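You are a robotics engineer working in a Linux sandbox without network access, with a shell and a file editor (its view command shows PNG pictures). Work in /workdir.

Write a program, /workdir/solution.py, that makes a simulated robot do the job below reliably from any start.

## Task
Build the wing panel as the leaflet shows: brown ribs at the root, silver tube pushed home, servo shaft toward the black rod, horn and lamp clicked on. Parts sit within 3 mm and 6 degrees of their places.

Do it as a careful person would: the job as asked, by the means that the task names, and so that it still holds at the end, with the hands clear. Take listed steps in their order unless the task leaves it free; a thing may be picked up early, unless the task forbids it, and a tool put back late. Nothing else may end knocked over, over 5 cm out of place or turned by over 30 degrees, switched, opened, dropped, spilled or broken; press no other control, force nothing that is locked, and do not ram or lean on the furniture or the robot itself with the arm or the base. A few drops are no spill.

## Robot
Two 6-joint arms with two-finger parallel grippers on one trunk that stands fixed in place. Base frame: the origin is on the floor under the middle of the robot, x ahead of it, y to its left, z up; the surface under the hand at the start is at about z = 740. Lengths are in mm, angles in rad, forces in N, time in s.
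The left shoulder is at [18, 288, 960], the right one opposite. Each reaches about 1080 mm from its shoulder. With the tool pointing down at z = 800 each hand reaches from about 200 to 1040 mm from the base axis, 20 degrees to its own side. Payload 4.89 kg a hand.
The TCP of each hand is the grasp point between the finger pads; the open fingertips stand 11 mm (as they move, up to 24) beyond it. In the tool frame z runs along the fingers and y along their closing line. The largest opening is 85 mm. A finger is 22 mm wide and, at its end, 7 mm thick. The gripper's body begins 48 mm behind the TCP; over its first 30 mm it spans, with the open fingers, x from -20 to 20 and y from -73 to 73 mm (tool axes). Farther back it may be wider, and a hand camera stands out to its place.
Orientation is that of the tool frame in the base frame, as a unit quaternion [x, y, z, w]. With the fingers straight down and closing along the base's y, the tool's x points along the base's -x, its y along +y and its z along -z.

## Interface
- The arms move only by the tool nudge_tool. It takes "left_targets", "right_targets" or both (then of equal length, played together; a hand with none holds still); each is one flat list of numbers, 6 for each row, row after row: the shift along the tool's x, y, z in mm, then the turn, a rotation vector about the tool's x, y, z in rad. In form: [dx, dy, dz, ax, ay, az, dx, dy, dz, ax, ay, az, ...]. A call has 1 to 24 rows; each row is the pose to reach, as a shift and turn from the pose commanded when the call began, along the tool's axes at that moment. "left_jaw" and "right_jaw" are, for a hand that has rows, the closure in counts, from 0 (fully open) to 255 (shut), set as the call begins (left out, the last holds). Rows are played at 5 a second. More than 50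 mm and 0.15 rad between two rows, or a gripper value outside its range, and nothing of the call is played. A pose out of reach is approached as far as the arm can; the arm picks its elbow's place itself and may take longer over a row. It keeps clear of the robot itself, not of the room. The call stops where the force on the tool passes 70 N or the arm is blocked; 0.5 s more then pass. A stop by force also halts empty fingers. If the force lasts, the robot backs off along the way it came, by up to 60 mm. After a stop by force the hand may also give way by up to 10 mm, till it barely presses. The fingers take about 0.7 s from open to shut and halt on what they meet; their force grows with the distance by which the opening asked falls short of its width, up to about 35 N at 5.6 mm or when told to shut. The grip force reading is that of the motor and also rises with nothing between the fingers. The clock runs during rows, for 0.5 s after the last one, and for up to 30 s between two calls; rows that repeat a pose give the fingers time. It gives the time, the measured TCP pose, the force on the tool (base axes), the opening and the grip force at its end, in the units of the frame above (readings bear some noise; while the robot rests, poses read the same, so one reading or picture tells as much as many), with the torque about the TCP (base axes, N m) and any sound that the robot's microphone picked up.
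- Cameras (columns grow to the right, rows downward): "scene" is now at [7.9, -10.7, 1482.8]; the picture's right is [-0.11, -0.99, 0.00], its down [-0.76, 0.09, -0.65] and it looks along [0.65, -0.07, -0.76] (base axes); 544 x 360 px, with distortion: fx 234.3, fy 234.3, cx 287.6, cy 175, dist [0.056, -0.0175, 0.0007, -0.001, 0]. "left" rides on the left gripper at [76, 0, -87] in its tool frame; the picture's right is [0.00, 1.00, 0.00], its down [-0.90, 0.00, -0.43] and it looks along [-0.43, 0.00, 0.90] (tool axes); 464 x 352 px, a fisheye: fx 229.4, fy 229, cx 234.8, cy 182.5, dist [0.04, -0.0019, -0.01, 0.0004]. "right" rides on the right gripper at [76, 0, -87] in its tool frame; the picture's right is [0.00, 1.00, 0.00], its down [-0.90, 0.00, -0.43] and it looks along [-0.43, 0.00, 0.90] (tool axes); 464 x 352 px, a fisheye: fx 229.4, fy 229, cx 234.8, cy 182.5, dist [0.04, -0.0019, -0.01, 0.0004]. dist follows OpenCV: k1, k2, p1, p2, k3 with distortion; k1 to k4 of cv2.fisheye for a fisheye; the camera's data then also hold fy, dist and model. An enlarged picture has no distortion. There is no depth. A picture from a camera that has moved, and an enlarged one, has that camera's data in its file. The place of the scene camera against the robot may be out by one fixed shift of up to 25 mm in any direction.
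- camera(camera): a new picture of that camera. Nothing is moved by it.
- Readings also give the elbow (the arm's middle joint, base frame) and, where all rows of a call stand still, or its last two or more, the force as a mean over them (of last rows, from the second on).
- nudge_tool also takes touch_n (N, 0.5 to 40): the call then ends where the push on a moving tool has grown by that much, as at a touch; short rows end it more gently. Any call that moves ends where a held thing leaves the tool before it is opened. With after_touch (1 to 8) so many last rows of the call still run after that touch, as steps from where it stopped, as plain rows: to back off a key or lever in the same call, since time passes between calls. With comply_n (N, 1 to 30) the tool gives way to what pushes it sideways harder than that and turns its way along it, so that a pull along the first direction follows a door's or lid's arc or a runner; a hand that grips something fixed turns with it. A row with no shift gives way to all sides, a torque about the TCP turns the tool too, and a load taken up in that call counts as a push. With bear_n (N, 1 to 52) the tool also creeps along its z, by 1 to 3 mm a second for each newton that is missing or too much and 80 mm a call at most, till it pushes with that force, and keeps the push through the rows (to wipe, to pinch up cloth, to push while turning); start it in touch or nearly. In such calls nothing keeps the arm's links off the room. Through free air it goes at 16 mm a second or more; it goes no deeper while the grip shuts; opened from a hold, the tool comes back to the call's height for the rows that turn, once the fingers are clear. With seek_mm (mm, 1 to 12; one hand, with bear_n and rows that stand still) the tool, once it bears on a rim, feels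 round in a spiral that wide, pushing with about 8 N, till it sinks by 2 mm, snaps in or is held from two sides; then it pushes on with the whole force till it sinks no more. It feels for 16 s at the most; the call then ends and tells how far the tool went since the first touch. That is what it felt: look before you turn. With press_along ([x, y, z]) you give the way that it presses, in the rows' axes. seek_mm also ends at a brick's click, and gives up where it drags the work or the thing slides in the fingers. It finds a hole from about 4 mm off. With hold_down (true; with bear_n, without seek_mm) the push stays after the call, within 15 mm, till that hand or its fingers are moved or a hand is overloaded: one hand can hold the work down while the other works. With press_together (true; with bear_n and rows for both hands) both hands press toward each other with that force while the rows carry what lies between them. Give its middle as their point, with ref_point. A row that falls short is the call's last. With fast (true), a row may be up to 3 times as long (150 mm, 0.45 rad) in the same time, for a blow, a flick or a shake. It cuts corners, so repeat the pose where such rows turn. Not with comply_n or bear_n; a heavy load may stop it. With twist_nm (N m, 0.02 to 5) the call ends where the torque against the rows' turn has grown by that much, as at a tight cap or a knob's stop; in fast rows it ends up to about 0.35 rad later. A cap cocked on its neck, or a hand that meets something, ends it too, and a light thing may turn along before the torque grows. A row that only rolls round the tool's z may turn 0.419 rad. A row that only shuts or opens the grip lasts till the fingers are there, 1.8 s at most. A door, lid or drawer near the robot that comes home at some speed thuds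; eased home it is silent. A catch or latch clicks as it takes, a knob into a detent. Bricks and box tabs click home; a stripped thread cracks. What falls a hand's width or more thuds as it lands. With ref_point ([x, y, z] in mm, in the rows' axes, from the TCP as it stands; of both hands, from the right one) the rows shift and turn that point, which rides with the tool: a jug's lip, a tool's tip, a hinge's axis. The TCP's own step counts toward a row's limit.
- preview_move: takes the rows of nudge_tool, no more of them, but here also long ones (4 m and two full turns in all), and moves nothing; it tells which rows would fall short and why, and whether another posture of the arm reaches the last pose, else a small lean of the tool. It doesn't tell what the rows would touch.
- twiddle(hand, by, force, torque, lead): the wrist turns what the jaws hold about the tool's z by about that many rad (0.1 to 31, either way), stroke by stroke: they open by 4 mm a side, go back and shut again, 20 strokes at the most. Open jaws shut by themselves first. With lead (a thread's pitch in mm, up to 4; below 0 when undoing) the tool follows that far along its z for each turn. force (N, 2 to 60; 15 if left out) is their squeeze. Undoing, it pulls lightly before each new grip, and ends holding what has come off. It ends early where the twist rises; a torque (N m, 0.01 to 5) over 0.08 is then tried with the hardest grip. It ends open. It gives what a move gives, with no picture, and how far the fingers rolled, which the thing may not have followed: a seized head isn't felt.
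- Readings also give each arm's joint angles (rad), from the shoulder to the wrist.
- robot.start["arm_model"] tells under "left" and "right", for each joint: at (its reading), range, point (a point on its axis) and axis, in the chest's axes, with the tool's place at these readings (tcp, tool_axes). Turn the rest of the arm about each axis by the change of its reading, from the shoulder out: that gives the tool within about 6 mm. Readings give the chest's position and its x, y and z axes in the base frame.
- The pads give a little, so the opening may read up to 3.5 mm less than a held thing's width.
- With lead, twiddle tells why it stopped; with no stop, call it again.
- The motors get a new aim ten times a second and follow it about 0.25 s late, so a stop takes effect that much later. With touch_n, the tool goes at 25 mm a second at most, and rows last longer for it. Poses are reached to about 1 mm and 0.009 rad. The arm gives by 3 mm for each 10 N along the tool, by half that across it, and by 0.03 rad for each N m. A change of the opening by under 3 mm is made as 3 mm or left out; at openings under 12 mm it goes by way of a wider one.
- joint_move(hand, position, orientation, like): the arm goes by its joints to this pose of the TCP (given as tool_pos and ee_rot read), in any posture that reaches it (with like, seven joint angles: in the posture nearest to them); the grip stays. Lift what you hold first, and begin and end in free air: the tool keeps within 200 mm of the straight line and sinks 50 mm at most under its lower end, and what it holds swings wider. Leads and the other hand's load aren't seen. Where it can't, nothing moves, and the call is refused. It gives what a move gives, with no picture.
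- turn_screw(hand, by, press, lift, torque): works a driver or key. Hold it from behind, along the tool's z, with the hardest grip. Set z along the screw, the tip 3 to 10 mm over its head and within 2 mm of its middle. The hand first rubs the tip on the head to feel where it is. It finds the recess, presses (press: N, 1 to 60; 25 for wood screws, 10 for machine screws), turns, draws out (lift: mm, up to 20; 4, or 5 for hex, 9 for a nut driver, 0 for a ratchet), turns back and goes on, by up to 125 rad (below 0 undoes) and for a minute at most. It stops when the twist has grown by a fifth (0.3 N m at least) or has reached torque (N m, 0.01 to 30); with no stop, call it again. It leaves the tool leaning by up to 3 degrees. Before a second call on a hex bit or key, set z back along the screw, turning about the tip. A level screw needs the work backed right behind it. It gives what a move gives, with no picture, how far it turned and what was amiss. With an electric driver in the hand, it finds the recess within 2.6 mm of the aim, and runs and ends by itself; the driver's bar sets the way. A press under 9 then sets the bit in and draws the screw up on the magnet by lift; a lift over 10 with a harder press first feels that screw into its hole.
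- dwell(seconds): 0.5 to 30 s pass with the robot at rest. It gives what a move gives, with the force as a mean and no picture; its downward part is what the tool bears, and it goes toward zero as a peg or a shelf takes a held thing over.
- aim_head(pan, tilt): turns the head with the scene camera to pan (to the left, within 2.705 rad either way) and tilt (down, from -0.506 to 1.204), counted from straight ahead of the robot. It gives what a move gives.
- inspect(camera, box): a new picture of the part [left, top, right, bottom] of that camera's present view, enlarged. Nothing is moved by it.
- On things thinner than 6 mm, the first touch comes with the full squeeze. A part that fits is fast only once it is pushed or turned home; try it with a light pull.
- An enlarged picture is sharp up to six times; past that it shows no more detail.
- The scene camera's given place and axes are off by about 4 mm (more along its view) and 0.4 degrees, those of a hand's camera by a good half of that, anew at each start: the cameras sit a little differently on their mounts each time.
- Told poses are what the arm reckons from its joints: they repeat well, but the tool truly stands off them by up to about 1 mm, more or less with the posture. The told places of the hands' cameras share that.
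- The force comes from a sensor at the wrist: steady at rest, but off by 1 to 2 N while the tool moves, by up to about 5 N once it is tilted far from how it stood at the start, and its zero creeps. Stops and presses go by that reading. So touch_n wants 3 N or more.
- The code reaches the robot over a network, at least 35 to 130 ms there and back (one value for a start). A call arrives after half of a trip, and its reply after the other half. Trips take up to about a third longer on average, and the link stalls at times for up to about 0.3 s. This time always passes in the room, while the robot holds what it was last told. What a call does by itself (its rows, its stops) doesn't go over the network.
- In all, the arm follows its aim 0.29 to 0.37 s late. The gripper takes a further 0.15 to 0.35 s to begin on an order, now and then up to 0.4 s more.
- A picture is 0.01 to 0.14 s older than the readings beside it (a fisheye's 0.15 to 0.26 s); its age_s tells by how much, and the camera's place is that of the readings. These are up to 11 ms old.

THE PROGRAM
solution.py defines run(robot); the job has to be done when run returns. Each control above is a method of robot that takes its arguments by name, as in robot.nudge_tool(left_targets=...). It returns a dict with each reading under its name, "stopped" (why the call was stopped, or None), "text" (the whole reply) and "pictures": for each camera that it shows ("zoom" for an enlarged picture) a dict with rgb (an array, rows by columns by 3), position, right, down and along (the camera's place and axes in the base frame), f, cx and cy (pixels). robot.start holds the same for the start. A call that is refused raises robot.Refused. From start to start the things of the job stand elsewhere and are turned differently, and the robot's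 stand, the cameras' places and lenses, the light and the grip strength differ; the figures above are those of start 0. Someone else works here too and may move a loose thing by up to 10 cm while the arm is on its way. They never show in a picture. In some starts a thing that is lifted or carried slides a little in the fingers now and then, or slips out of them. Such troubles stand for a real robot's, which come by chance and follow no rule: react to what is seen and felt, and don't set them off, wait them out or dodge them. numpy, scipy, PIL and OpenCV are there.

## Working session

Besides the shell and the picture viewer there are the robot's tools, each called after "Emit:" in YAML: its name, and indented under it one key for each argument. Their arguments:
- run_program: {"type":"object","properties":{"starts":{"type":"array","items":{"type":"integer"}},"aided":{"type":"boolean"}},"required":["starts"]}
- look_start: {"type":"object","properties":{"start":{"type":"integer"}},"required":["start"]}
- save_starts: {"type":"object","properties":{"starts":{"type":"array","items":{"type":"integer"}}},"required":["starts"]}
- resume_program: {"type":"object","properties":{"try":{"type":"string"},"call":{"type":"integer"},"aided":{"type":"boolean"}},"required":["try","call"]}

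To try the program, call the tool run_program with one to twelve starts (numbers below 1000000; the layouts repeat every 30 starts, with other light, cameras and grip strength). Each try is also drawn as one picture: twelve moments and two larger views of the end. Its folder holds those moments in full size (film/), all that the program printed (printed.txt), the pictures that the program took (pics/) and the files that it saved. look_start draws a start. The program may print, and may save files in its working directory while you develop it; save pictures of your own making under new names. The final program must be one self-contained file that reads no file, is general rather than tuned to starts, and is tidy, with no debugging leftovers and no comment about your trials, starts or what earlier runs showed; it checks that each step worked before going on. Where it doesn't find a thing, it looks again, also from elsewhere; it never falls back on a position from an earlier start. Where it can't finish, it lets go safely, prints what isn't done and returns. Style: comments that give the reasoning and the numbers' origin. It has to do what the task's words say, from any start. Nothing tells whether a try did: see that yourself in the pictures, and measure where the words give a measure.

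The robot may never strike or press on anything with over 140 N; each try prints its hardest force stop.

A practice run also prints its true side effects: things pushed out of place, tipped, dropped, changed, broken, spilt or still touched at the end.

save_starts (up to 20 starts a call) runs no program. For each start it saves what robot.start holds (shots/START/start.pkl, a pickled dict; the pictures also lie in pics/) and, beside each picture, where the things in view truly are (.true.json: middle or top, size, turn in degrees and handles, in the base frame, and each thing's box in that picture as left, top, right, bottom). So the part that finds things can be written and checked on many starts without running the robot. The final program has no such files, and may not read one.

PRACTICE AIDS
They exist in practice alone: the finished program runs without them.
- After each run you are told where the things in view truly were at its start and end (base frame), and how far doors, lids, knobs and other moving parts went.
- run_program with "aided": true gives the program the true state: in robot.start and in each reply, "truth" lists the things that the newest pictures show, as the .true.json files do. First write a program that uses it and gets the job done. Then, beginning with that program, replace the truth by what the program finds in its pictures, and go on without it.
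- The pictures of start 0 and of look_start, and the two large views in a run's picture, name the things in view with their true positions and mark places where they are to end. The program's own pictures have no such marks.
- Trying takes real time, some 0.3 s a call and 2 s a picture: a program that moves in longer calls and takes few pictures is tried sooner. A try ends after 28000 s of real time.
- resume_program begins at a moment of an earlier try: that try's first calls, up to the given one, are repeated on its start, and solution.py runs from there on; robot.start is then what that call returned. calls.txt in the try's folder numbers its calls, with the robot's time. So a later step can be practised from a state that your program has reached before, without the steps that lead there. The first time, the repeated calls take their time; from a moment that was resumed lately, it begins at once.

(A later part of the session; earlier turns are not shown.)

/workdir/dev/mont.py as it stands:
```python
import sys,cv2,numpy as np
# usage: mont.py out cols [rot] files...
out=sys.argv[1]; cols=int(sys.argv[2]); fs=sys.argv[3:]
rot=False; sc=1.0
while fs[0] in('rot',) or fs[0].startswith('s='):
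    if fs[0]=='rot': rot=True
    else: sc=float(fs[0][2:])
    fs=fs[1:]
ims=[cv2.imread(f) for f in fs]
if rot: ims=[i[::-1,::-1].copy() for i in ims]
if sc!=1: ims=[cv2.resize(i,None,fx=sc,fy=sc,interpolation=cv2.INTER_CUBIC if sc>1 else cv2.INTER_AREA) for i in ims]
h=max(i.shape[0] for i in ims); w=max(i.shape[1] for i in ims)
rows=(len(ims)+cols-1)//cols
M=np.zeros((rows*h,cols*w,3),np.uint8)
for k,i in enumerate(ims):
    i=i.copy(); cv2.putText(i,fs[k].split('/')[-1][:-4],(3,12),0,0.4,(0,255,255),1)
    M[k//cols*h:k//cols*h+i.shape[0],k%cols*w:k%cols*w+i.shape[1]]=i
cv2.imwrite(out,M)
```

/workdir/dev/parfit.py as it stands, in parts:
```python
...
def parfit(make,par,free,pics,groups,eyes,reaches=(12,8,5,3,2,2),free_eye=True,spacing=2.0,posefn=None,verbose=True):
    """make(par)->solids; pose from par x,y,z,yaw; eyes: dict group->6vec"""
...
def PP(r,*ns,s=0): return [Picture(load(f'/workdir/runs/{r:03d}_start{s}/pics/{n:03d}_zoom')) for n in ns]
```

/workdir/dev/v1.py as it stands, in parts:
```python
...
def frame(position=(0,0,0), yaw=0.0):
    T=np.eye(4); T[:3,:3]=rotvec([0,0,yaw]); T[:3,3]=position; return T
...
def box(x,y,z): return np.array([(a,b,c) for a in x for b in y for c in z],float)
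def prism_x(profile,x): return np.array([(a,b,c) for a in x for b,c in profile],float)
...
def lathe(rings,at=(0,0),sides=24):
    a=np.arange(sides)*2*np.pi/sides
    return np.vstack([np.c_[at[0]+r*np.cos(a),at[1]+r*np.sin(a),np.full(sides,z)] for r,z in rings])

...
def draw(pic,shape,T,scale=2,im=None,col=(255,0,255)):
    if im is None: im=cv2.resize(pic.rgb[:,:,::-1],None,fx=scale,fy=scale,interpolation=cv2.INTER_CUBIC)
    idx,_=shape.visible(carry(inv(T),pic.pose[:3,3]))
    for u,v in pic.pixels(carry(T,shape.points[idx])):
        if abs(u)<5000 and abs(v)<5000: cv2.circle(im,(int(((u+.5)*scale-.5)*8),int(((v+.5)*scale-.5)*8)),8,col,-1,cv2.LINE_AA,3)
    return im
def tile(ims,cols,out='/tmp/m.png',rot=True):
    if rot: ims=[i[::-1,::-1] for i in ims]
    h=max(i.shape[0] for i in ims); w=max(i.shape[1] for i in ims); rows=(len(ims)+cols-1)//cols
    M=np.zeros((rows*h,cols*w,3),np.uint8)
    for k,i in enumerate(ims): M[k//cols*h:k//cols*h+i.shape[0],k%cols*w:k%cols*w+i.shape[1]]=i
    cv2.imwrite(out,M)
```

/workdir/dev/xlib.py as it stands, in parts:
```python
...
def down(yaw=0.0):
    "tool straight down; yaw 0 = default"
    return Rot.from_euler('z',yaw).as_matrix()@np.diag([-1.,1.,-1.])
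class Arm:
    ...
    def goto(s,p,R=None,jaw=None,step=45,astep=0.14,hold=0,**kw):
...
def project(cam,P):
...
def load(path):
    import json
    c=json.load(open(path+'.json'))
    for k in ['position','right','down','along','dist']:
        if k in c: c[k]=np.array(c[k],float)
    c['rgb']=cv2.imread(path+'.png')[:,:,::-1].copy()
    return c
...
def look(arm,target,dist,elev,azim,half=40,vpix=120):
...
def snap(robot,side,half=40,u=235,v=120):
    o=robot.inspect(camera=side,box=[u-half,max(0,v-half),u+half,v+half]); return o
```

View /tmp/m.png

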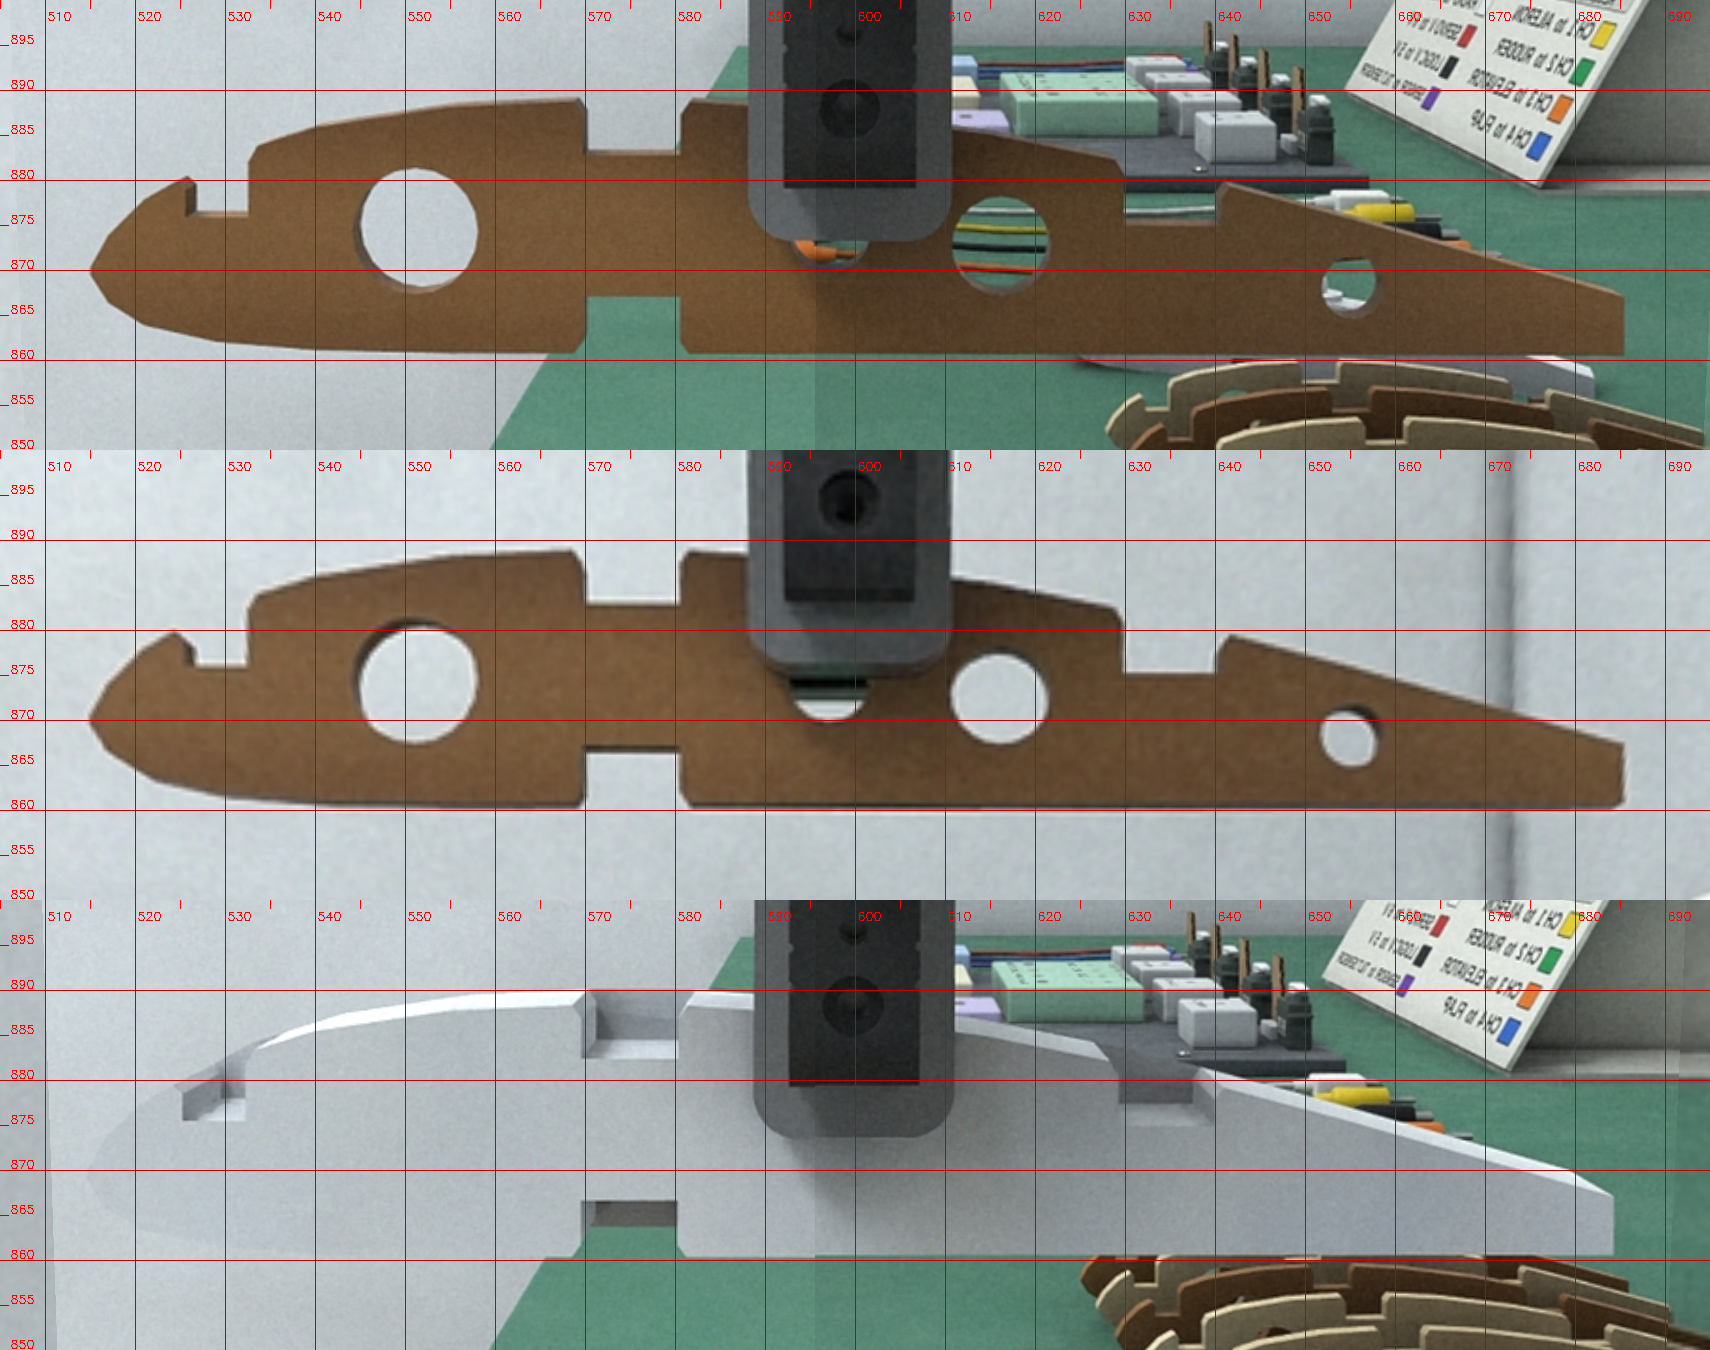

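```bash
cd /workdir; cat > /tmp/t.py <<'E'
import sys,pickle,json; sys.path.insert(0,'dev')
from xlib import *
def margin(side,p,R):
    o=np.array([60,420 if side=='left' else -420,960.]); z=R[:,2]
    p5=np.array(p)-242*z-o; r=np.hypot(*p5[:2]); sg=1 if side=='left' else -1
    h=np.arctan2(p5[1],p5[0])+sg*np.arcsin(133/r); f=np.array([np.cos(h),np.sin(h),0]); n=np.array([-f[1],f[0],0])
    a=np.cross(z,n); a/=np.linalg.norm(a); p4=p5-100*a
    return 817-np.hypot(p4@f,p4[2])
print(margin('left',[770.6,-115.8,833.2],Rot.from_quat([0.001,0.998,0,-0.068]).as_matrix()),margin('left',[988.7,220.7,862.6],Rot.from_quat([0.001,0.997,0.001,0.073]).as_matrix()),margin('left',[798.8,-83.9,891.6],Rot.from_quat([-0.002,0.999,-0.002,-0.032]).as_matrix()))
for s in range(20):
    d=pickle.load(open(f'shots/{s}/start.pkl','rb')); best=[]
    xs=np.arange(500,1000,2.); ys=np.arange(-400,500,2.); X,Y=np.meshgrid(xs,ys,indexing='ij'); B=np.zeros(X.shape,np.float32)
    for cam in('left','right'):
        c=d['pictures'][cam]; uv=project(c,np.c_[X.ravel(),Y.ravel(),np.full(X.size,772)]).astype(np.float32)
        im=cv2.remap(c['rgb'],uv[:,0].reshape(X.shape),uv[:,1].reshape(X.shape),cv2.INTER_LINEAR).astype(np.float32)
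        B+=((im[...,2]>1.45*im[...,0])&(im[...,2]>1.15*im[...,1])&(im[...,2]>70))
    T=np.zeros((56,185),np.float32); T[:6]=1; T[50:]=1
    r=cv2.matchTemplate(B,T,cv2.TM_CCORR); i,j=np.unravel_index(r.argmax(),r.shape)
    x0,y0=xs[i]+26,ys[j]+354
    th={}
    for c in ['scene','left','right']:
        for t in json.load(open(f'shots/{s}/pics/000_{c}.true.json'))['things']: th[(t['name'],tuple(t['centre']))]=t
    ply=[k[1] for k in th if k[0]=='plywood rib']
    D=down(); tl=lambda a:D@Rot.from_euler('y',-np.radians(a)).as_matrix()
    print(s,x0,y0,'R root rib',[int(margin('right',[x0+25,y0,815],tl(a))) for a in(0,20,35)],'R rib4',int(margin('right',[x0+25,y0-135,815],D)),'L rib5',int(margin('left',[x0+25,y0-250,815],D)),'L strip',int(margin('left',[x0+123,y0-140,815],D)),'L mount',int(margin('left',[x0+30,y0-215,830],D)),'R mount',int(margin('right',[x0+30,y0-215,830],D)),'R ply',[int(margin('right',[p[0],p[1],830],D)) for p in ply],'L ply',[int(margin('left',[p[0],p[1],830],D)) for p in ply])
E
python3 /tmp/t.py
cat dev/xlib.py > solution.py; cat >> solution.py <<'E'
def run(robot):
    L=Arm(robot,'left'); Rr=Arm(robot,'right')
    def v(arm,t,d,el,az,half=40):
        p,R=look(arm,t,d,el,az)
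        o=arm.goto(p,R,hold=2); 
        o=snap(robot,arm.side,half)
    def rep(a,tag): print(tag,a.p.round(1),a.mp,a.o[a.side+'_ee_rot'],a.f,a.w,a.o[a.side+'_gripper_force'],a.o['stopped'],a.o['clock'])
    # mount: fetch it to where it can be seen from all sides
    R=down(np.radians(-4))@Rot.from_euler('y',-0.4).as_matrix()
    L.goto([988,221,850],R,jaw=120); L.goto([988,221,768],step=20); L.goto(L.p,jaw=255,hold=4); rep(L,'mount')
    L.goto([988,221,850]); R=down()@Rot.from_euler('y',-0.4).as_matrix(); L.goto([640,220,850],R); L.goto([640,220,768.5],step=10); L.goto(L.p,jaw=120,hold=3); L.goto([640,220,870])
    for el,az in((88,180),(35,180),(30,90),(50,130),(60,250)): v(L,[640,220,748],180,el,az,50)
    v(L,[510,410,757],180,25,180,40)
    v(L,[510,410,757],180,88,180,40)
    v(L,[585,326,757],170,88,180,40)
    # horn and lamp from below
    L.goto([531,219,850],down(np.radians(70)),jaw=160); L.goto([531,219,766],step=20); L.goto(L.p,jaw=255,hold=4); rep(L,'horn')
    L.goto([531,219,850]); robot.inspect(camera='left',box=[185,170,285,270]); L.goto([600,0,1000],down())
    v(Rr,[600,0,978],170,-30,270,40); v(Rr,[600,0,978],170,0,270,40)
    L.goto([531,219,850],down(np.radians(70))); L.goto([531,219,766.5],step=20); L.goto(L.p,jaw=160,hold=3); L.goto([531,219,900],jaw=0)
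    Rr.goto([505,-263,900],down(),jaw=160); Rr.goto([507,-263,766],step=20); Rr.goto(Rr.p,jaw=255,hold=4); rep(Rr,'lamp')
    Rr.goto([507,-263,850]); robot.inspect(camera='right',box=[185,170,285,270]); Rr.goto([600,-100,1000],down(np.radians(60)))
    v(L,[600,-100,978],170,-30,120,40)
    L.goto([531,219,950],down())
    Rr.goto([507,-263,850],down()); Rr.goto([507,-263,766.5],step=20); Rr.goto(Rr.p,jaw=160,hold=3); Rr.goto([507,-263,900],jaw=0)
    for el,az,t in((88,194,[756,-569,760]),(30,194,[700,-583,760]),(35,284,[756,-569,760]),(30,267,[752,-486,760])): v(Rr,t,200,el,az,100 if el>30 else 40)
    v(Rr,[756,-569,770],170,88,194,40)
    v(Rr,[756,-569,770],170,30,284,40)
    Rr.goto([800,-200,850],down(),jaw=255); Rr.goto([798.8,-100,810]); Rr.goto([798.8,-100,780],step=1,touch_n=3); rep(Rr,'comb'); Rr.goto([798.8,-100,850]);
E
```

```text
-0.05663963480219536 0.13429452649529594 0.2949861735369268
0 704.0 114.0 R root rib [65, 128, 163] R rib4 142 L rib5 51 L strip 33 L mount 67 R mount 173 R ply [223, 213, 224] L ply [-176, -112, -221]
1 664.0 212.0 R root rib [29, 86, 117] R rib4 119 L rib5 143 L strip 115 L mount 156 R mount 160 R ply [238, 227, 240] L ply [-109, -41, -156]
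2 666.0 116.0 R root rib [93, 155, 188] R rib4 173 L rib5 81 L strip 67 L mount 98 R mount 206 R ply [235, 243, 223] L ply [-185, -110, -237]
3 664.0 216.0 R root rib [26, 83, 114] R rib4 117 L rib5 145 L strip 117 L mount 159 R mount 158 R ply [243, 210, 258] L ply [-81, -28, -120]
4 612.0 162.0 R root rib [101, 159, 189] R rib4 191 L rib5 152 L strip 137 L mount 169 R mount 231 R ply [272, 242, 285] L ply [-114, -60, -152]
5 668.0 264.0 R root rib [-11, 43, 73] R rib4 83 L rib5 169 L strip 132 L mount 181 R mount 127 R ply [231, 250, 212] L ply [-85, 0, -142]
6 618.0 256.0 R root rib [28, 81, 109] R rib4 126 L rib5 206 L strip 175 L mount 219 R mount 171 R ply [292, 265, 303] L ply [-5, 59, -51]
7 662.0 158.0 R root rib [68, 128, 160] R rib4 153 L rib5 111 L strip 92 L mount 127 R mount 190 R ply [145, 133, 147] L ply [-190, -128, -233]
8 668.0 262.0 R root rib [-9, 45, 74] R rib4 84 L rib5 168 L strip 131 L mount 180 R mount 128 R ply [210, 191, 216] L ply [-60, 4, -106]
9 664.0 114.0 R root rib [96, 158, 191] R rib4 176 L rib5 81 L strip 68 L mount 98 R mount 209 R ply [248, 238, 248] L ply [-186, -122, -230]
10 618.0 206.0 R root rib [65, 121, 150] R rib4 159 L rib5 176 L strip 153 L mount 191 R mount 201 R ply [244, 260, 228] L ply [-102, -18, -158]
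11 712.0 160.0 R root rib [29, 91, 124] R rib4 111 L rib5 73 L strip 48 L mount 87 R mount 145 R ply [198, 151, 223] L ply [-161, -130, -186]
12 762.0 266.0 R root rib [-78, -20, 11] R rib4 8 L rib5 89 L strip 45 L mount 99 R mount 48 R ply [114, 102, 118] L ply [-147, -83, -190]
13 616.0 258.0 R root rib [28, 80, 108] R rib4 126 L rib5 209 L strip 178 L mount 222 R mount 172 R ply [212, 170, 236] L ply [-86, -43, -117]
14 568.0 262.0 R root rib [55, 105, 131] R rib4 157 L rib5 250 L strip 223 L mount 264 R mount 206 R ply [306, 299, 302] L ply [-15, 62, -69]
15 662.0 214.0 R root rib [29, 86, 116] R rib4 120 L rib5 146 L strip 117 L mount 159 R mount 160 R ply [215, 260, 182] L ply [-115, -25, -174]
16 568.0 206.0 R root rib [99, 151, 179] R rib4 196 L rib5 215 L strip 198 L mount 231 R mount 242 R ply [335, 316, 340] L ply [-24, 46, -73]
17 714.0 316.0 R root rib [-80, -26, 3] R rib4 14 L rib5 155 L strip 106 L mount 164 R mount 59 R ply [168, 142, 180] L ply [-45, 13, -88]
18 618.0 158.0 R root rib [100, 158, 188] R rib4 189 L rib5 145 L strip 130 L mount 161 R mount 228 R ply [304, 298, 300] L ply [-92, -18, -143]
19 666.0 262.0 R root rib [-8, 46, 76] R rib4 86 L rib5 170 L strip 133 L mount 181 R mount 130 R ply [225, 163, 262] L ply [-67, -45, -85]
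```

Emit:
run_program:
  starts: [0]
  aided: true

```text
start 0: the program ran to its end; ended at 114 s after 67 calls; force stops 0; side effects: none; picture: runs/009_start0/film.png
truly, at the start (base frame, mm): spruce spar middle [545.0, -56.0, 757.0], turned -89.0 degrees; spruce spar middle [579.0, -56.0, 757.0], turned -89.0 degrees; spruce spar middle [613.0, -55.0, 757.0], turned -89.0 degrees; plywood rib middle [756.0, -426.0, 759.0], turned -93.0 degrees; plywood rib middle [761.0, -336.0, 759.0], turned -93.0 degrees; plywood rib middle [752.0, -486.0, 759.0], turned -93.0 degrees; balsa rib middle [763.0, -306.0, 759.0], turned -93.0 degrees; balsa rib middle [758.0, -396.0, 759.0], turned -93.0 degrees; balsa rib middle [754.0, -456.0, 759.0], turned -93.0 degrees; balsa rib middle [759.0, -366.0, 759.0], turned -93.0 degrees; white wing tip middle [756.0, -569.0, 757.0], turned -76.0 degrees; carbon rod middle [676.0, 358.0, 757.0], turned -3.0 degrees; aluminium joiner tube middle [675.0, 322.0, 758.0], turned -3.0 degrees; trailing edge strip middle [678.0, 401.0, 756.0], turned -3.0 degrees; servo mount middle [988.0, 221.0, 747.0], turned 86.0 degrees; aileron servo middle [784.0, 216.0, 757.0], turned 16.0 degrees
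truly, at the end (base frame, mm): spruce spar middle [545.0, -56.0, 757.0], turned -89.0 degrees; spruce spar middle [579.0, -56.0, 757.0], turned -89.0 degrees; spruce spar middle [613.0, -55.0, 757.0], turned -89.0 degrees; plywood rib middle [756.0, -426.0, 759.0], turned -93.0 degrees; plywood rib middle [761.0, -336.0, 759.0], turned -93.0 degrees; plywood rib middle [752.0, -486.0, 759.0], turned -93.0 degrees; balsa rib middle [763.0, -306.0, 759.0], turned -93.0 degrees; balsa rib middle [758.0, -396.0, 759.0], turned -93.0 degrees; balsa rib middle [754.0, -456.0, 759.0], turned -93.0 degrees; balsa rib middle [759.0, -366.0, 759.0], turned -93.0 degrees; white wing tip middle [756.0, -569.0, 757.0], turned -76.0 degrees; carbon rod middle [676.0, 358.0, 757.0], turned -3.0 degrees; aluminium joiner tube middle [675.0, 322.0, 758.0], turned -3.0 degrees; trailing edge strip middle [678.0, 401.0, 756.0], turned -3.0 degrees; servo mount middle [640.0, 220.0, 747.0], turned 90.0 degrees; aileron servo middle [784.0, 216.0, 757.0], turned 16.0 degrees
mount [988. 221. 768.] [988.5 220.7 768.4] [0.033, 0.979, -0.006, 0.199] [0.2 0.1 0.7] 23.2 35.2 None 7.0
fell short [462. 410. 845.] [486.3 385.8 845.4] clock: 32.9
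left_tool_pos: [486.3, 385.8, 845.4]
left_ee_rot: [-0.082, 0.9, 0.015, 0.428]
left_wrist_force: [0.4, 1.2, 1.1]
left_moment: [-0.09, 0.19, -0.12]
left_width: 45.2
left_gripper_force: 0.1
l
horn [531. 219. 766.] [530.4 218.5 766.8] [-0.573, 0.82, 0.0, 0.0] [-0.3 -0.2  1.2] 10.8 35.1 None 43.8
stopped stopped in row 4 (left hand): the held thing left the tool; the commanded pose is now the measured one
fell short [600. -91. 994.] [ 575.3 -158.6  994.5] clock: 50.1
left_tool_pos: [560.1, 126.8, 912.8]
left_ee_rot: [-0.345, 0.939, 0.001, 0.001]
left_wrist_force: [0.1, -0.2, 0.4]
left_moment: [0.03, 0.0, 0.0]
left_width: 0.0
left_gripper_force: 26.7
le
lamp [ 507. -263.  766.] [ 507.6 -262.9  765.9] [-0.003, 1.0, 0.002, 0.0] [0.1 0.  0.3] 12.8 35.0 None 67.2
fell short [554. -21. 994.] [552.9   3.1 985.7] clock: 74.8
left_tool_pos: [552.9, 3.1, 985.7]
left_ee_rot: [0.192, 0.597, -0.389, 0.675]
left_wrist_force: [-2.9, 0.6, 0.2]
left_moment: [0.02, 0.15, 0.18]
left_width: 84.8
left_gripper_force: 0.1
le
stopped stopped in row 18 (right hand): the force on the tool changed by as much as was asked; the commanded pose now lies on the row's line, as far along as the tool got
comb [798.4 -98.4 794.3] [798.4 -98.4 794.3] [-0.003, 1.0, 0.003, 0.001] [ 0.4 -0.1  0.8] 0.0 28.5 stopped in row 18 (right hand): the force on the tool changed by as much as was asked; the commanded pose now lies on the row's line, as far along as the tool got 113.1
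```

```bash
cd /workdir; R=$(ls -d runs/* | tail -1); cat $R/printed.txt | cut -c1-200 | grep -v "^left_\|^right_"; ls $R/pics | grep png | tr '\n' ' '; python3 dev/mont.py /tmp/m.png 5 rot s=0.85 $(ls $R/pics/*.png | tail -n +4 | grep zoom)
```

```text
mount [988. 221. 768.] [988.5 220.7 768.4] [0.033, 0.979, -0.006, 0.199] [0.2 0.1 0.7] 23.2 35.2 None 7.0
fell short [462. 410. 845.] [486.3 385.8 845.4] clock: 32.9
l
horn [531. 219. 766.] [530.4 218.5 766.8] [-0.573, 0.82, 0.0, 0.0] [-0.3 -0.2  1.2] 10.8 35.1 None 43.8
stopped stopped in row 4 (left hand): the held thing left the tool; the commanded pose is now the measured one
fell short [600. -91. 994.] [ 575.3 -158.6  994.5] clock: 50.1
le
lamp [ 507. -263.  766.] [ 507.6 -262.9  765.9] [-0.003, 1.0, 0.002, 0.0] [0.1 0.  0.3] 12.8 35.0 None 67.2
fell short [554. -21. 994.] [552.9   3.1 985.7] clock: 74.8
le
stopped stopped in row 18 (right hand): the force on the tool changed by as much as was asked; the commanded pose now lies on the row's line, as far along as the tool got
comb [798.4 -98.4 794.3] [798.4 -98.4 794.3] [-0.003, 1.0, 0.003, 0.001] [ 0.4 -0.1  0.8] 0.0 28.5 stopped in row 18 (right hand): the force on the tool changed by as much as was asked; the commanded 
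000_left.png 000_right.png 000_scene.png 012_zoom.png 015_zoom.png 018_zoom.png 020_zoom.png 023_zoom.png 025_zoom.png 028_zoom.png 030_zoom.png 036_zoom.png 040_zoom.png 042_zoom.png 054_zoom.png 058_zoom.png 067_zoom.png 070_zoom.png 072_zoom.png 075_zoom.png 077_zoom.png 080_zoom.png 
```

View /tmp/m.png

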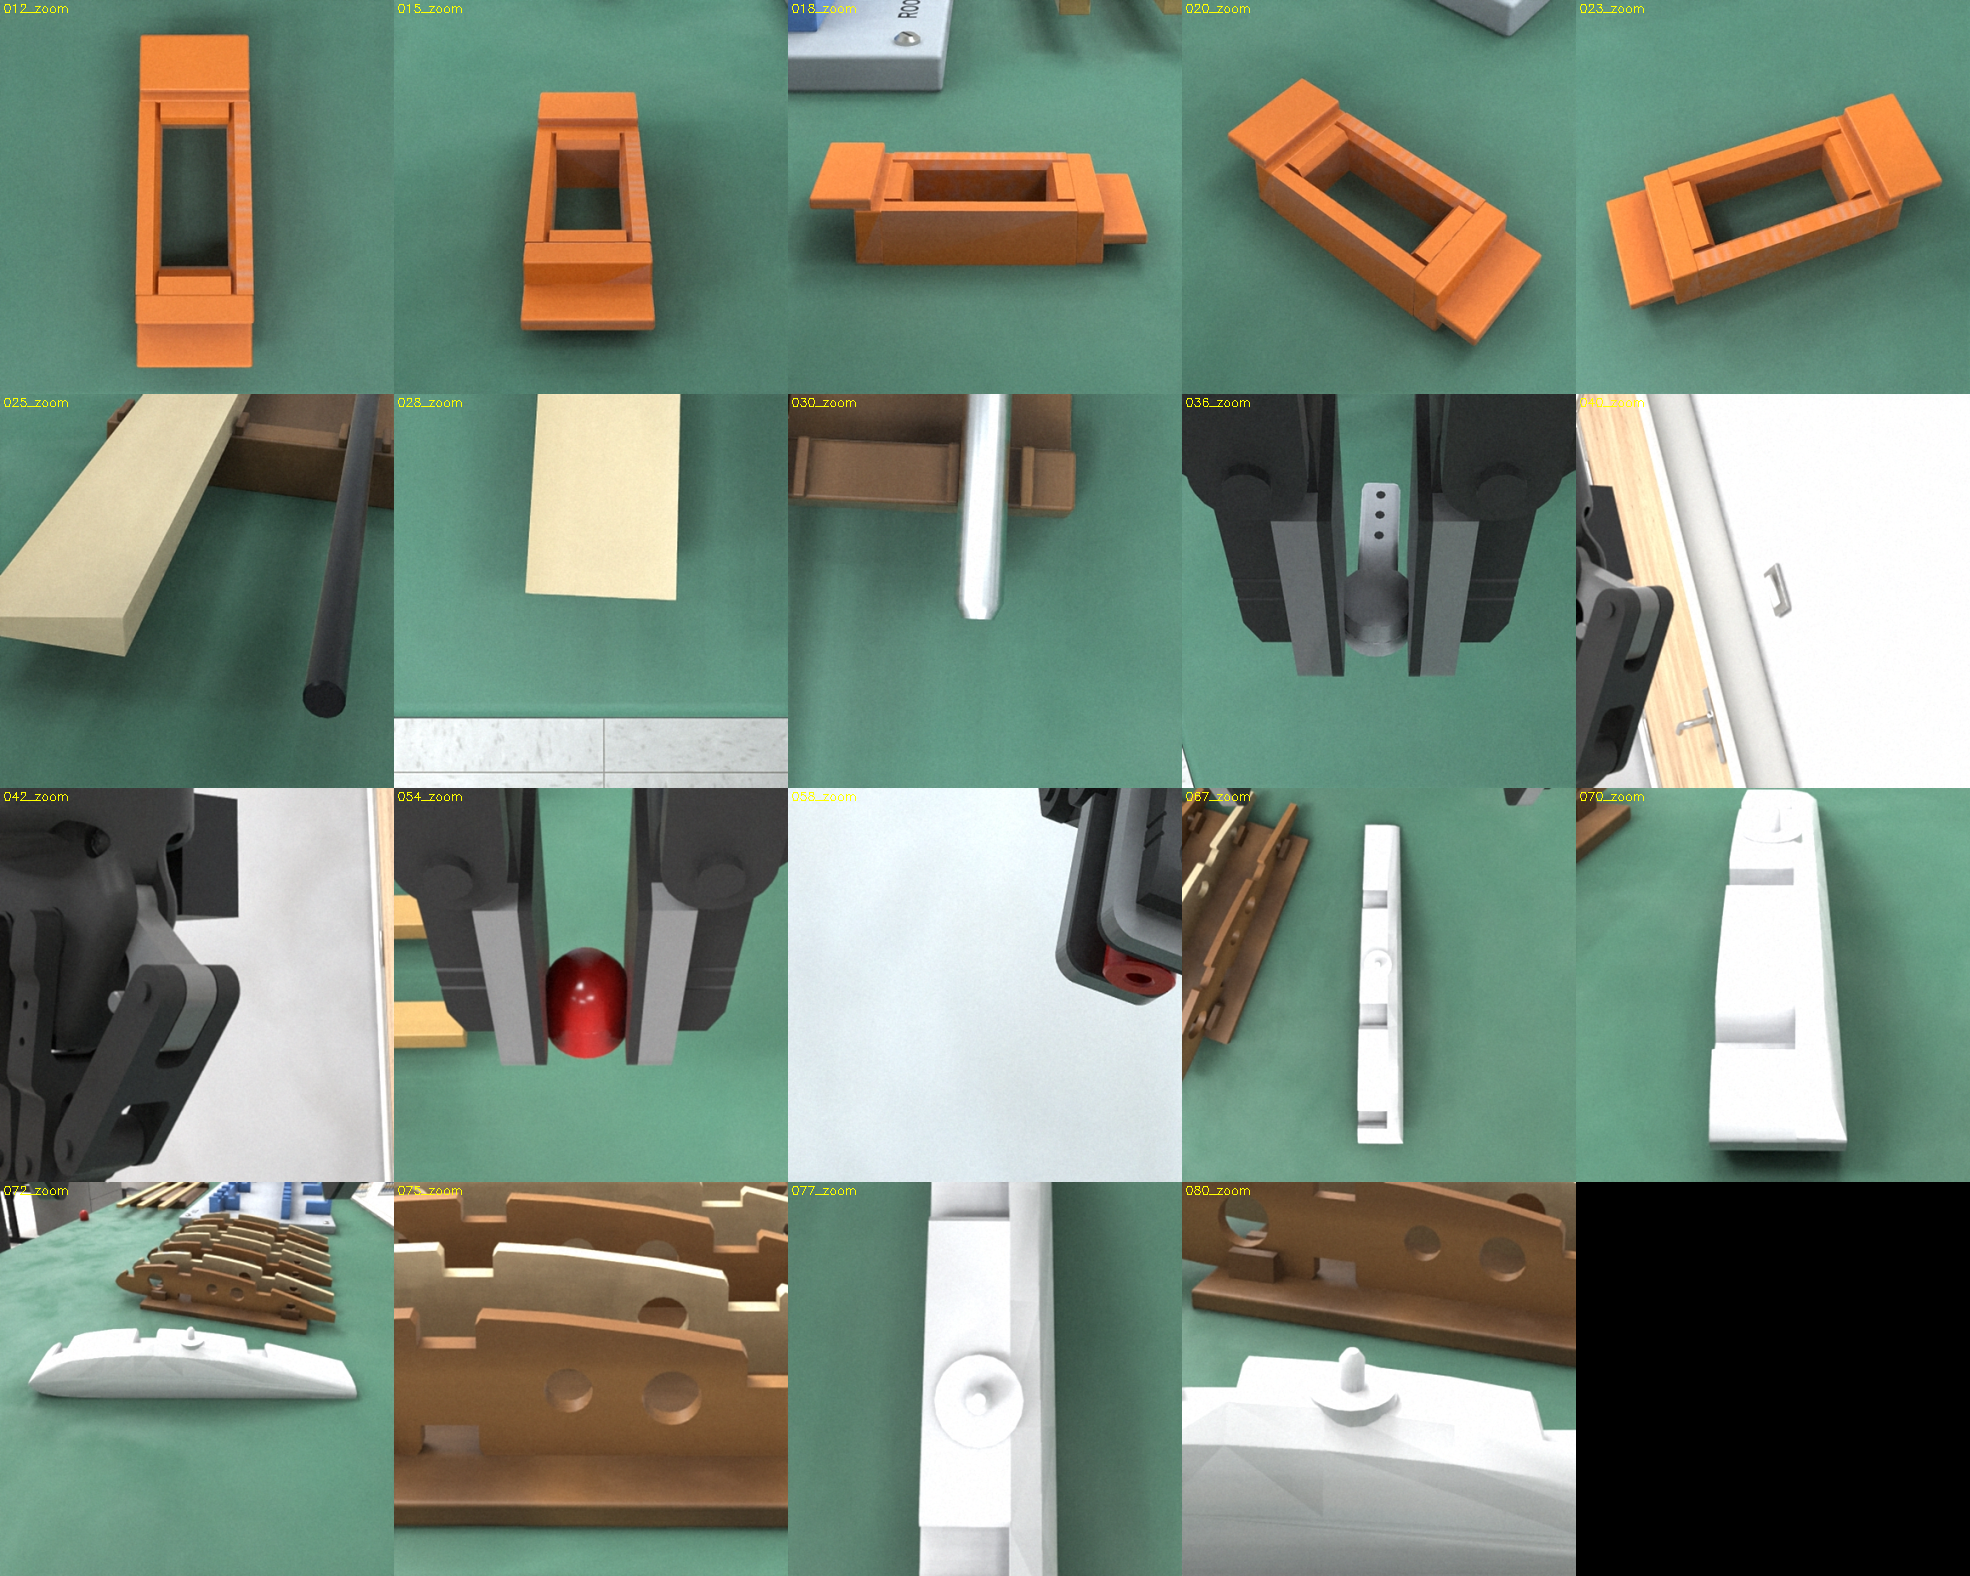

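```bash
cd /workdir; R=runs/009_start0; sed -n 24,40p $R/calls.txt | cut -c1-150; ls $R/film; grep -n -A22 "held thing left" $R/printed.txt | head -40 | cut -c1-160; python3 dev/mont.py /tmp/m.png 2 s=1.6 $R/film/04* $R/film/05* $R/film/06* $R/film/11*
```

```text
24 37.4 s inspect
25 39.8 s nudge_tool
26 41.5 s nudge_tool
27 43.8 s nudge_tool
28 44.8 s nudge_tool
29 44.9 s inspect
30 46.2 s nudge_tool
31 50.1 s nudge_tool
32 50.1 s inspect
33 52.2 s nudge_tool
34 52.3 s inspect
35 53.9 s nudge_tool
36 55.5 s nudge_tool
37 57.4 s nudge_tool
38 59.2 s nudge_tool
39 62.9 s nudge_tool
40 65.0 s nudge_tool
00_0s.png
01_13s.png
02_18s.png
03_30s.png
04_41s.png
05_56s.png
06_63s.png
07_75s.png
08_86s.png
09_97s.png
10_104s.png
11_114s.png
11:stopped stopped in row 4 (left hand): the held thing left the tool; the commanded pose is now the measured one
12-fell short [600. -91. 994.] [ 575.3 -158.6  994.5] clock: 50.1
13-left_tool_pos: [560.1, 126.8, 912.8]
14-left_ee_rot: [-0.345, 0.939, 0.001, 0.001]
15-left_wrist_force: [0.1, -0.2, 0.4]
16-left_moment: [0.03, 0.0, 0.0]
17-left_width: 0.0
18-left_gripper_force: 26.7
19-le
20-lamp [ 507. -263.  766.] [ 507.6 -262.9  765.9] [-0.003, 1.0, 0.002, 0.0] [0.1 0.  0.3] 12.8 35.0 None 67.2
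21-fell short [554. -21. 994.] [552.9   3.1 985.7] clock: 74.8
22-left_tool_pos: [552.9, 3.1, 985.7]
23-left_ee_rot: [0.192, 0.597, -0.389, 0.675]
24-left_wrist_force: [-2.9, 0.6, 0.2]
25-left_moment: [0.02, 0.15, 0.18]
26-left_width: 84.8
27-left_gripper_force: 0.1
28-le
29-stopped stopped in row 18 (right hand): the force on the tool changed by as much as was asked; the commanded pose now lies on the row's line, as far along as
30-comb [798.4 -98.4 794.3] [798.4 -98.4 794.3] [-0.003, 1.0, 0.003, 0.001] [ 0.4 -0.1  0.8] 0.0 28.5 stopped in row 18 (right hand): the force on the tool chan
```

View /tmp/m.png

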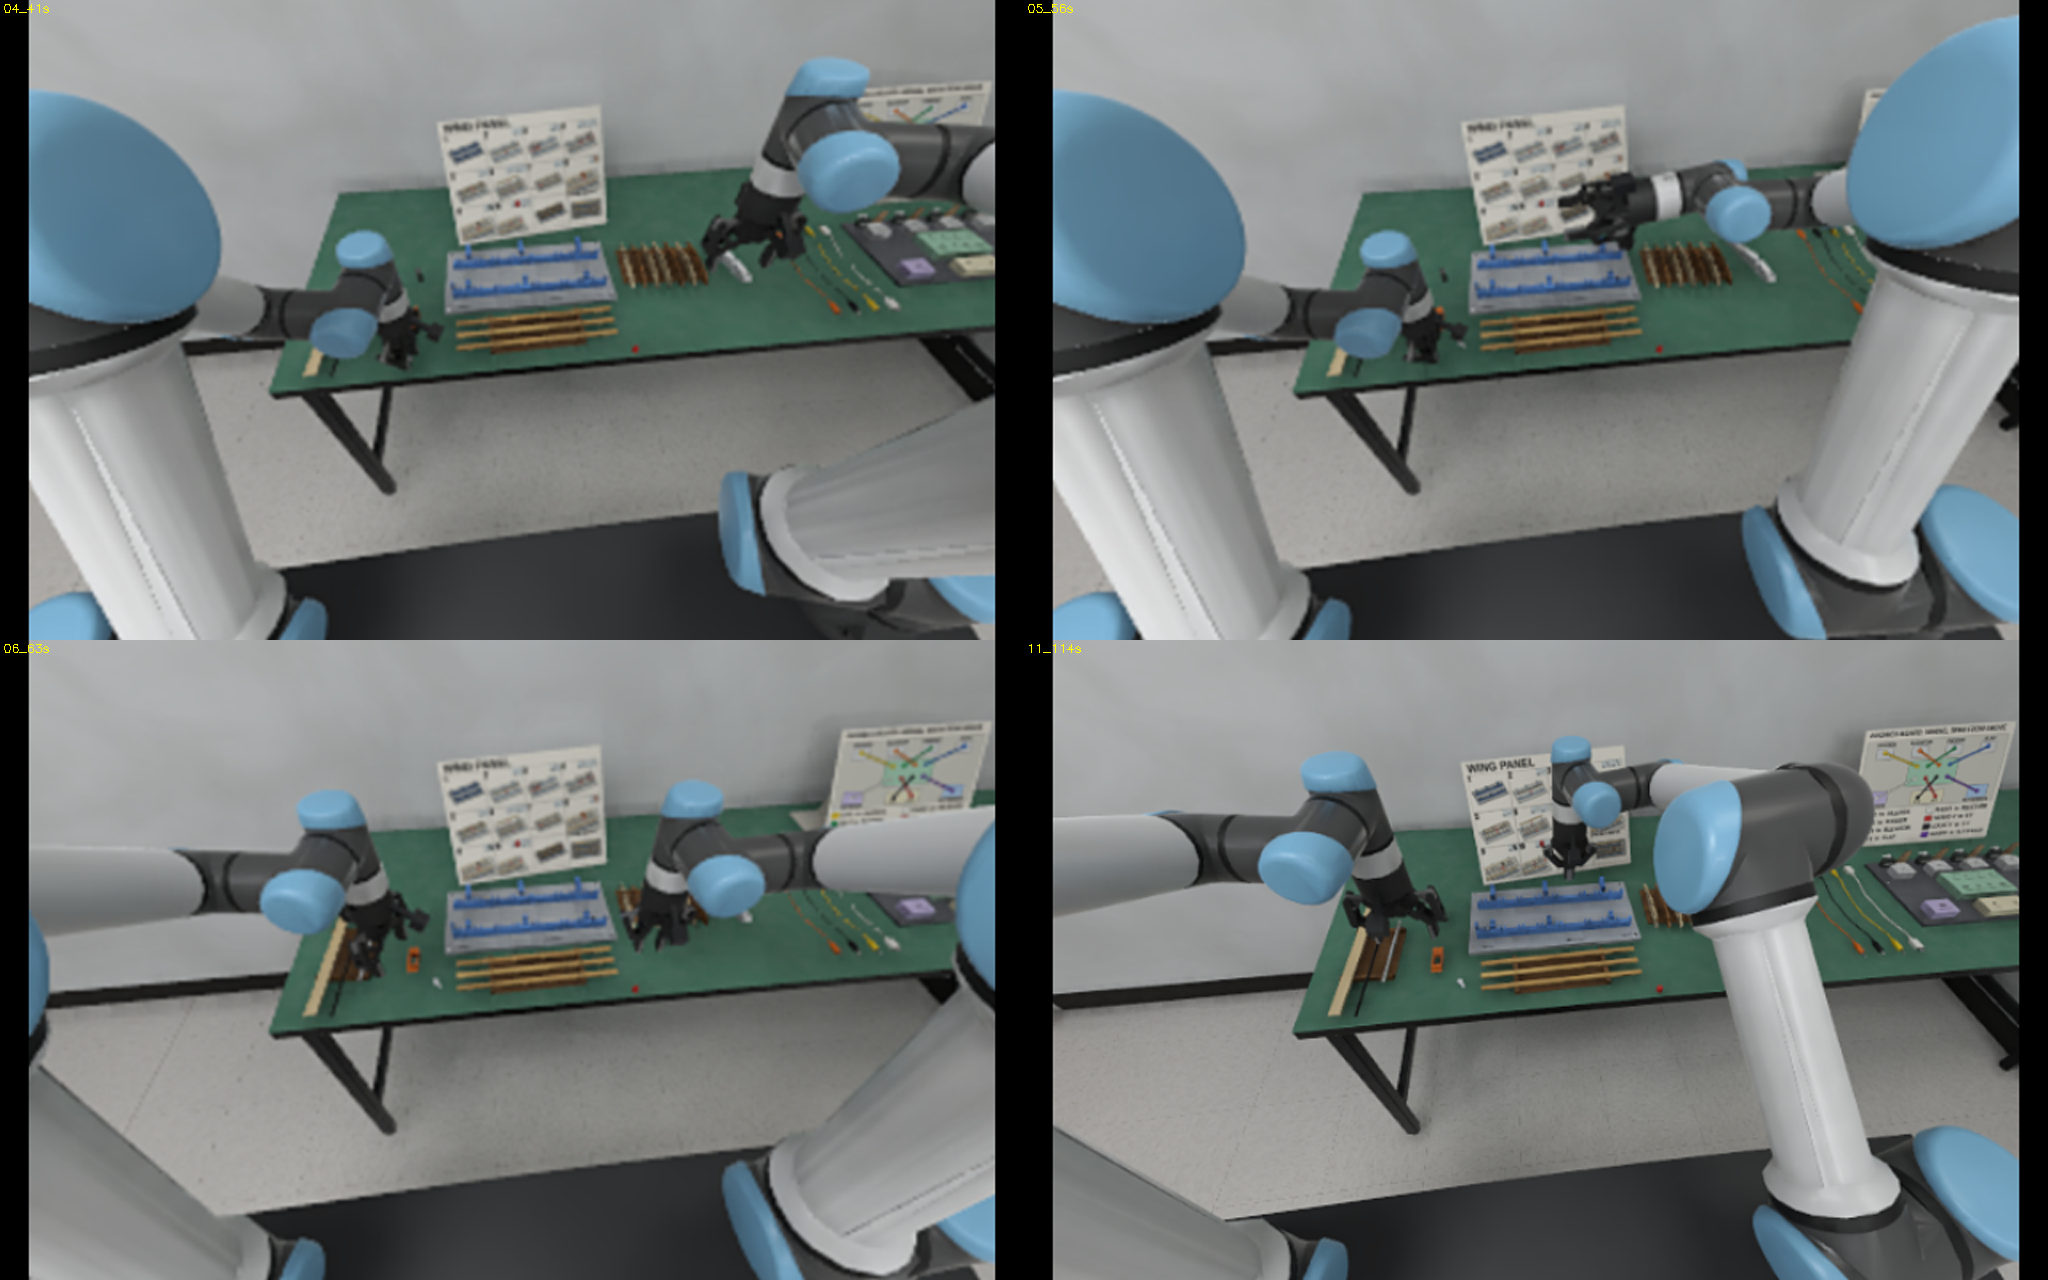

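```bash
cd /workdir; cat > /tmp/parts.py <<'E'
import sys; sys.path.insert(0,'dev')
from parfit import *
eyes={'L':np.array([-0.359,3.045,1.829,-0.00023,0.00067,-0.00331]),'R':np.array([-0.4716,2.498,-1.34,-0.00005,-0.00271,0.00644])}
ims=[]
def go(make,par,pics,g,show,fixed=(),first=(20,14,8,5),sp=1.0):
    G=[g]*len(pics)
    parfit(make,par,['x','y','yaw'],pics,G,eyes,reaches=first,free_eye=False,spacing=sp,verbose=False)
    sh=parfit(make,par,[k for k in par if k not in fixed],pics,G,eyes,reaches=(10,7,5,3,3),free_eye=False,spacing=sp)
    for i in show: ims.append(draw(pics[i],sh,frame([par['x'],par['y'],par['z']],par['yaw']),1))
def mount(q):
    w=(-q['w'],q['w'])
    return [box((-q['l'],-q['li']),w,(0,q['h'])),box((q['li'],q['l']),w,(0,q['h'])),box((-q['li'],q['li']),(q['wi'],q['w']),(0,q['h'])),box((-q['li'],q['li']),(-q['w'],-q['wi']),(0,q['h'])),
      box((-q['e'],-q['f0']),w,(q['h'],q['h1'])),box((q['l'],q['e']),w,(q['g0'],q['g1'])),box((-q['li'],-q['lp']),(-q['wi'],q['wi']),(0,q['hp'])),box((q['lp'],q['li']),(-q['wi'],q['wi']),(0,q['hp']))]
go(mount,dict(x=640,y=220,z=739.7,yaw=np.pi,w=11.5,l=24.5,li=19.8,h=13,wi=7,e=33,f0=21.5,h1=15,g0=5.3,g1=7.3,lp=14.5,hp=11),PP(9,12,15,18,20,23),'L',[0,2,3],('z',))
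def servo(q):
    w=(-q['w'],q['w'])
    return [box((-q['l'],q['l']),w,(0,q['h'])),box((-q['t'],q['t']),w,(q['t0'],q['t1'])),lathe([(q['rb'],q['h']),(q['rb'],q['hb'])],(q['s'],0)),lathe([(q['rs'],q['hb']),(q['rs'],q['h1']),(q['r2'],q['h2'])],(q['s'],0),16),lathe([(q['rc'],q['h']),(q['rc'],q['hc'])],(q['c'],0),16)]
go(servo,dict(x=784,y=216,z=739.7,yaw=np.radians(16),w=6.5,l=14,h=25,t=19.5,t0=18,t1=20,rb=6.3,hb=28,s=-7,rs=2.4,h1=32.5,r2=1.5,h2=34,rc=2.8,hc=27.5,c=1.5),PP(7,59,61)+PP(6,21,23),'L',[0,2,3],('z',))
def horn(q): return [lathe([(q['r'],0),(q['r'],q['h'])]),box((0,q['l']),(-q['w'],q['w']),(q['a0'],q['a1']))]
go(horn,dict(x=530.5,y=218.5,z=739.7,yaw=np.radians(70),r=5.5,h=9,l=22,w=3,a0=6.5,a1=9),PP(7,64,66,69),'L',[0,1,2],('z',))
def lamp(q): return [lathe([(q['r'],0),(q['r'],q['h0']),(q['r1'],q['h1']),(q['r2'],q['h2'])])]
go(lamp,dict(x=507,y=-263,z=738.5,yaw=0,r=6.5,h0=11,r1=5.3,h1=15,r2=2.5,h2=17.5),PP(7,80,83),'R',[1],('yaw',))
def strip(q): return [prism_x([(-q['w'],0),(q['w'],0),(q['w'],q['h1']),(-q['w'],q['h0'])],(-168,168))]
go(strip,dict(x=678,y=401,z=753.7,yaw=np.radians(-3),w=12.5,h0=6,h1=2),PP(9,25,28)+PP(7,71,74)+PP(6,28),'L',[0],())
def tube(q): return [lathe([(q['r1'],-q['l']),(q['r'],-q['l']+q['c']),(q['r'],q['l']-q['c']),(q['r1'],q['l'])])[:,[2,0,1]]]
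go(tube,dict(x=675,y=322,z=758,yaw=np.radians(-3),r=4,r1=2.5,l=92.5,c=3),PP(9,30)+PP(7,71,74)+PP(6,28),'L',[0],())
tile(ims,4)
E
python3 /tmp/parts.py 2>&1 | sed 's/np.float64//g'
```

```text
n 2209 med 0.7 per pic [(0.78), (0.48), (0.48), (1.28), (0.83)]
{'x': 641.36, 'y': 220.45, 'yaw': 3.1434, 'w': 11.64, 'l': 24.4, 'li': 19.36, 'h': 12.4, 'wi': 7.19, 'e': 32.95, 'f0': 21.1, 'h1': 14.7, 'g0': 4.68, 'g1': 7.14, 'lp': 14.36, 'hp': 10.33}
n 923 med 0.63 per pic [(0.52), (0.39), (0.95), (1.08)]
{'x': 784.79, 'y': 216.71, 'yaw': 0.2882, 'w': 6.65, 'l': 13.95, 'h': 25.63, 't': 19.39, 't0': 18.6, 't1': 20.23, 'rb': 6.44, 'hb': 29.58, 's': -7.16, 'rs': 2.44, 'h1': 33.23, 'r2': 1.71, 'h2': 34.51, 'rc': 2.59, 'hc': 28.87, 'c': 1.33}
n 228 med 0.84 per pic [(0.59), (0.88), (1.01)]
{'x': 530.87, 'y': 219.26, 'yaw': 1.1739, 'r': 5.22, 'h': 7.81, 'l': 22.45, 'w': 3.07, 'a0': 6.52, 'a1': 9.37}
n 96 med 0.89 per pic [(0.89), (0.88)]
{'x': 507.17, 'y': -263.14, 'z': 738.91, 'r': 6.24, 'h0': 10.89, 'r1': 8.67, 'h1': 6.15, 'r2': 2.5, 'h2': 17.34}
n 2874 med 0.36 per pic [(0.35), (0.24), (0.32), (0.47), (0.34)]
{'x': 679.11, 'y': 401.31, 'z': 752.91, 'yaw': -0.045, 'w': 12.41, 'h0': 7.67, 'h1': 3.24}
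n 1241 med 0.45 per pic [(0.64), (0.39), (0.68), (0.36)]
{'x': 674.79, 'y': 322.09, 'z': 758.95, 'yaw': -0.0442, 'r': 3.17, 'r1': 2.54, 'l': 92.02, 'c': 3.32}
```

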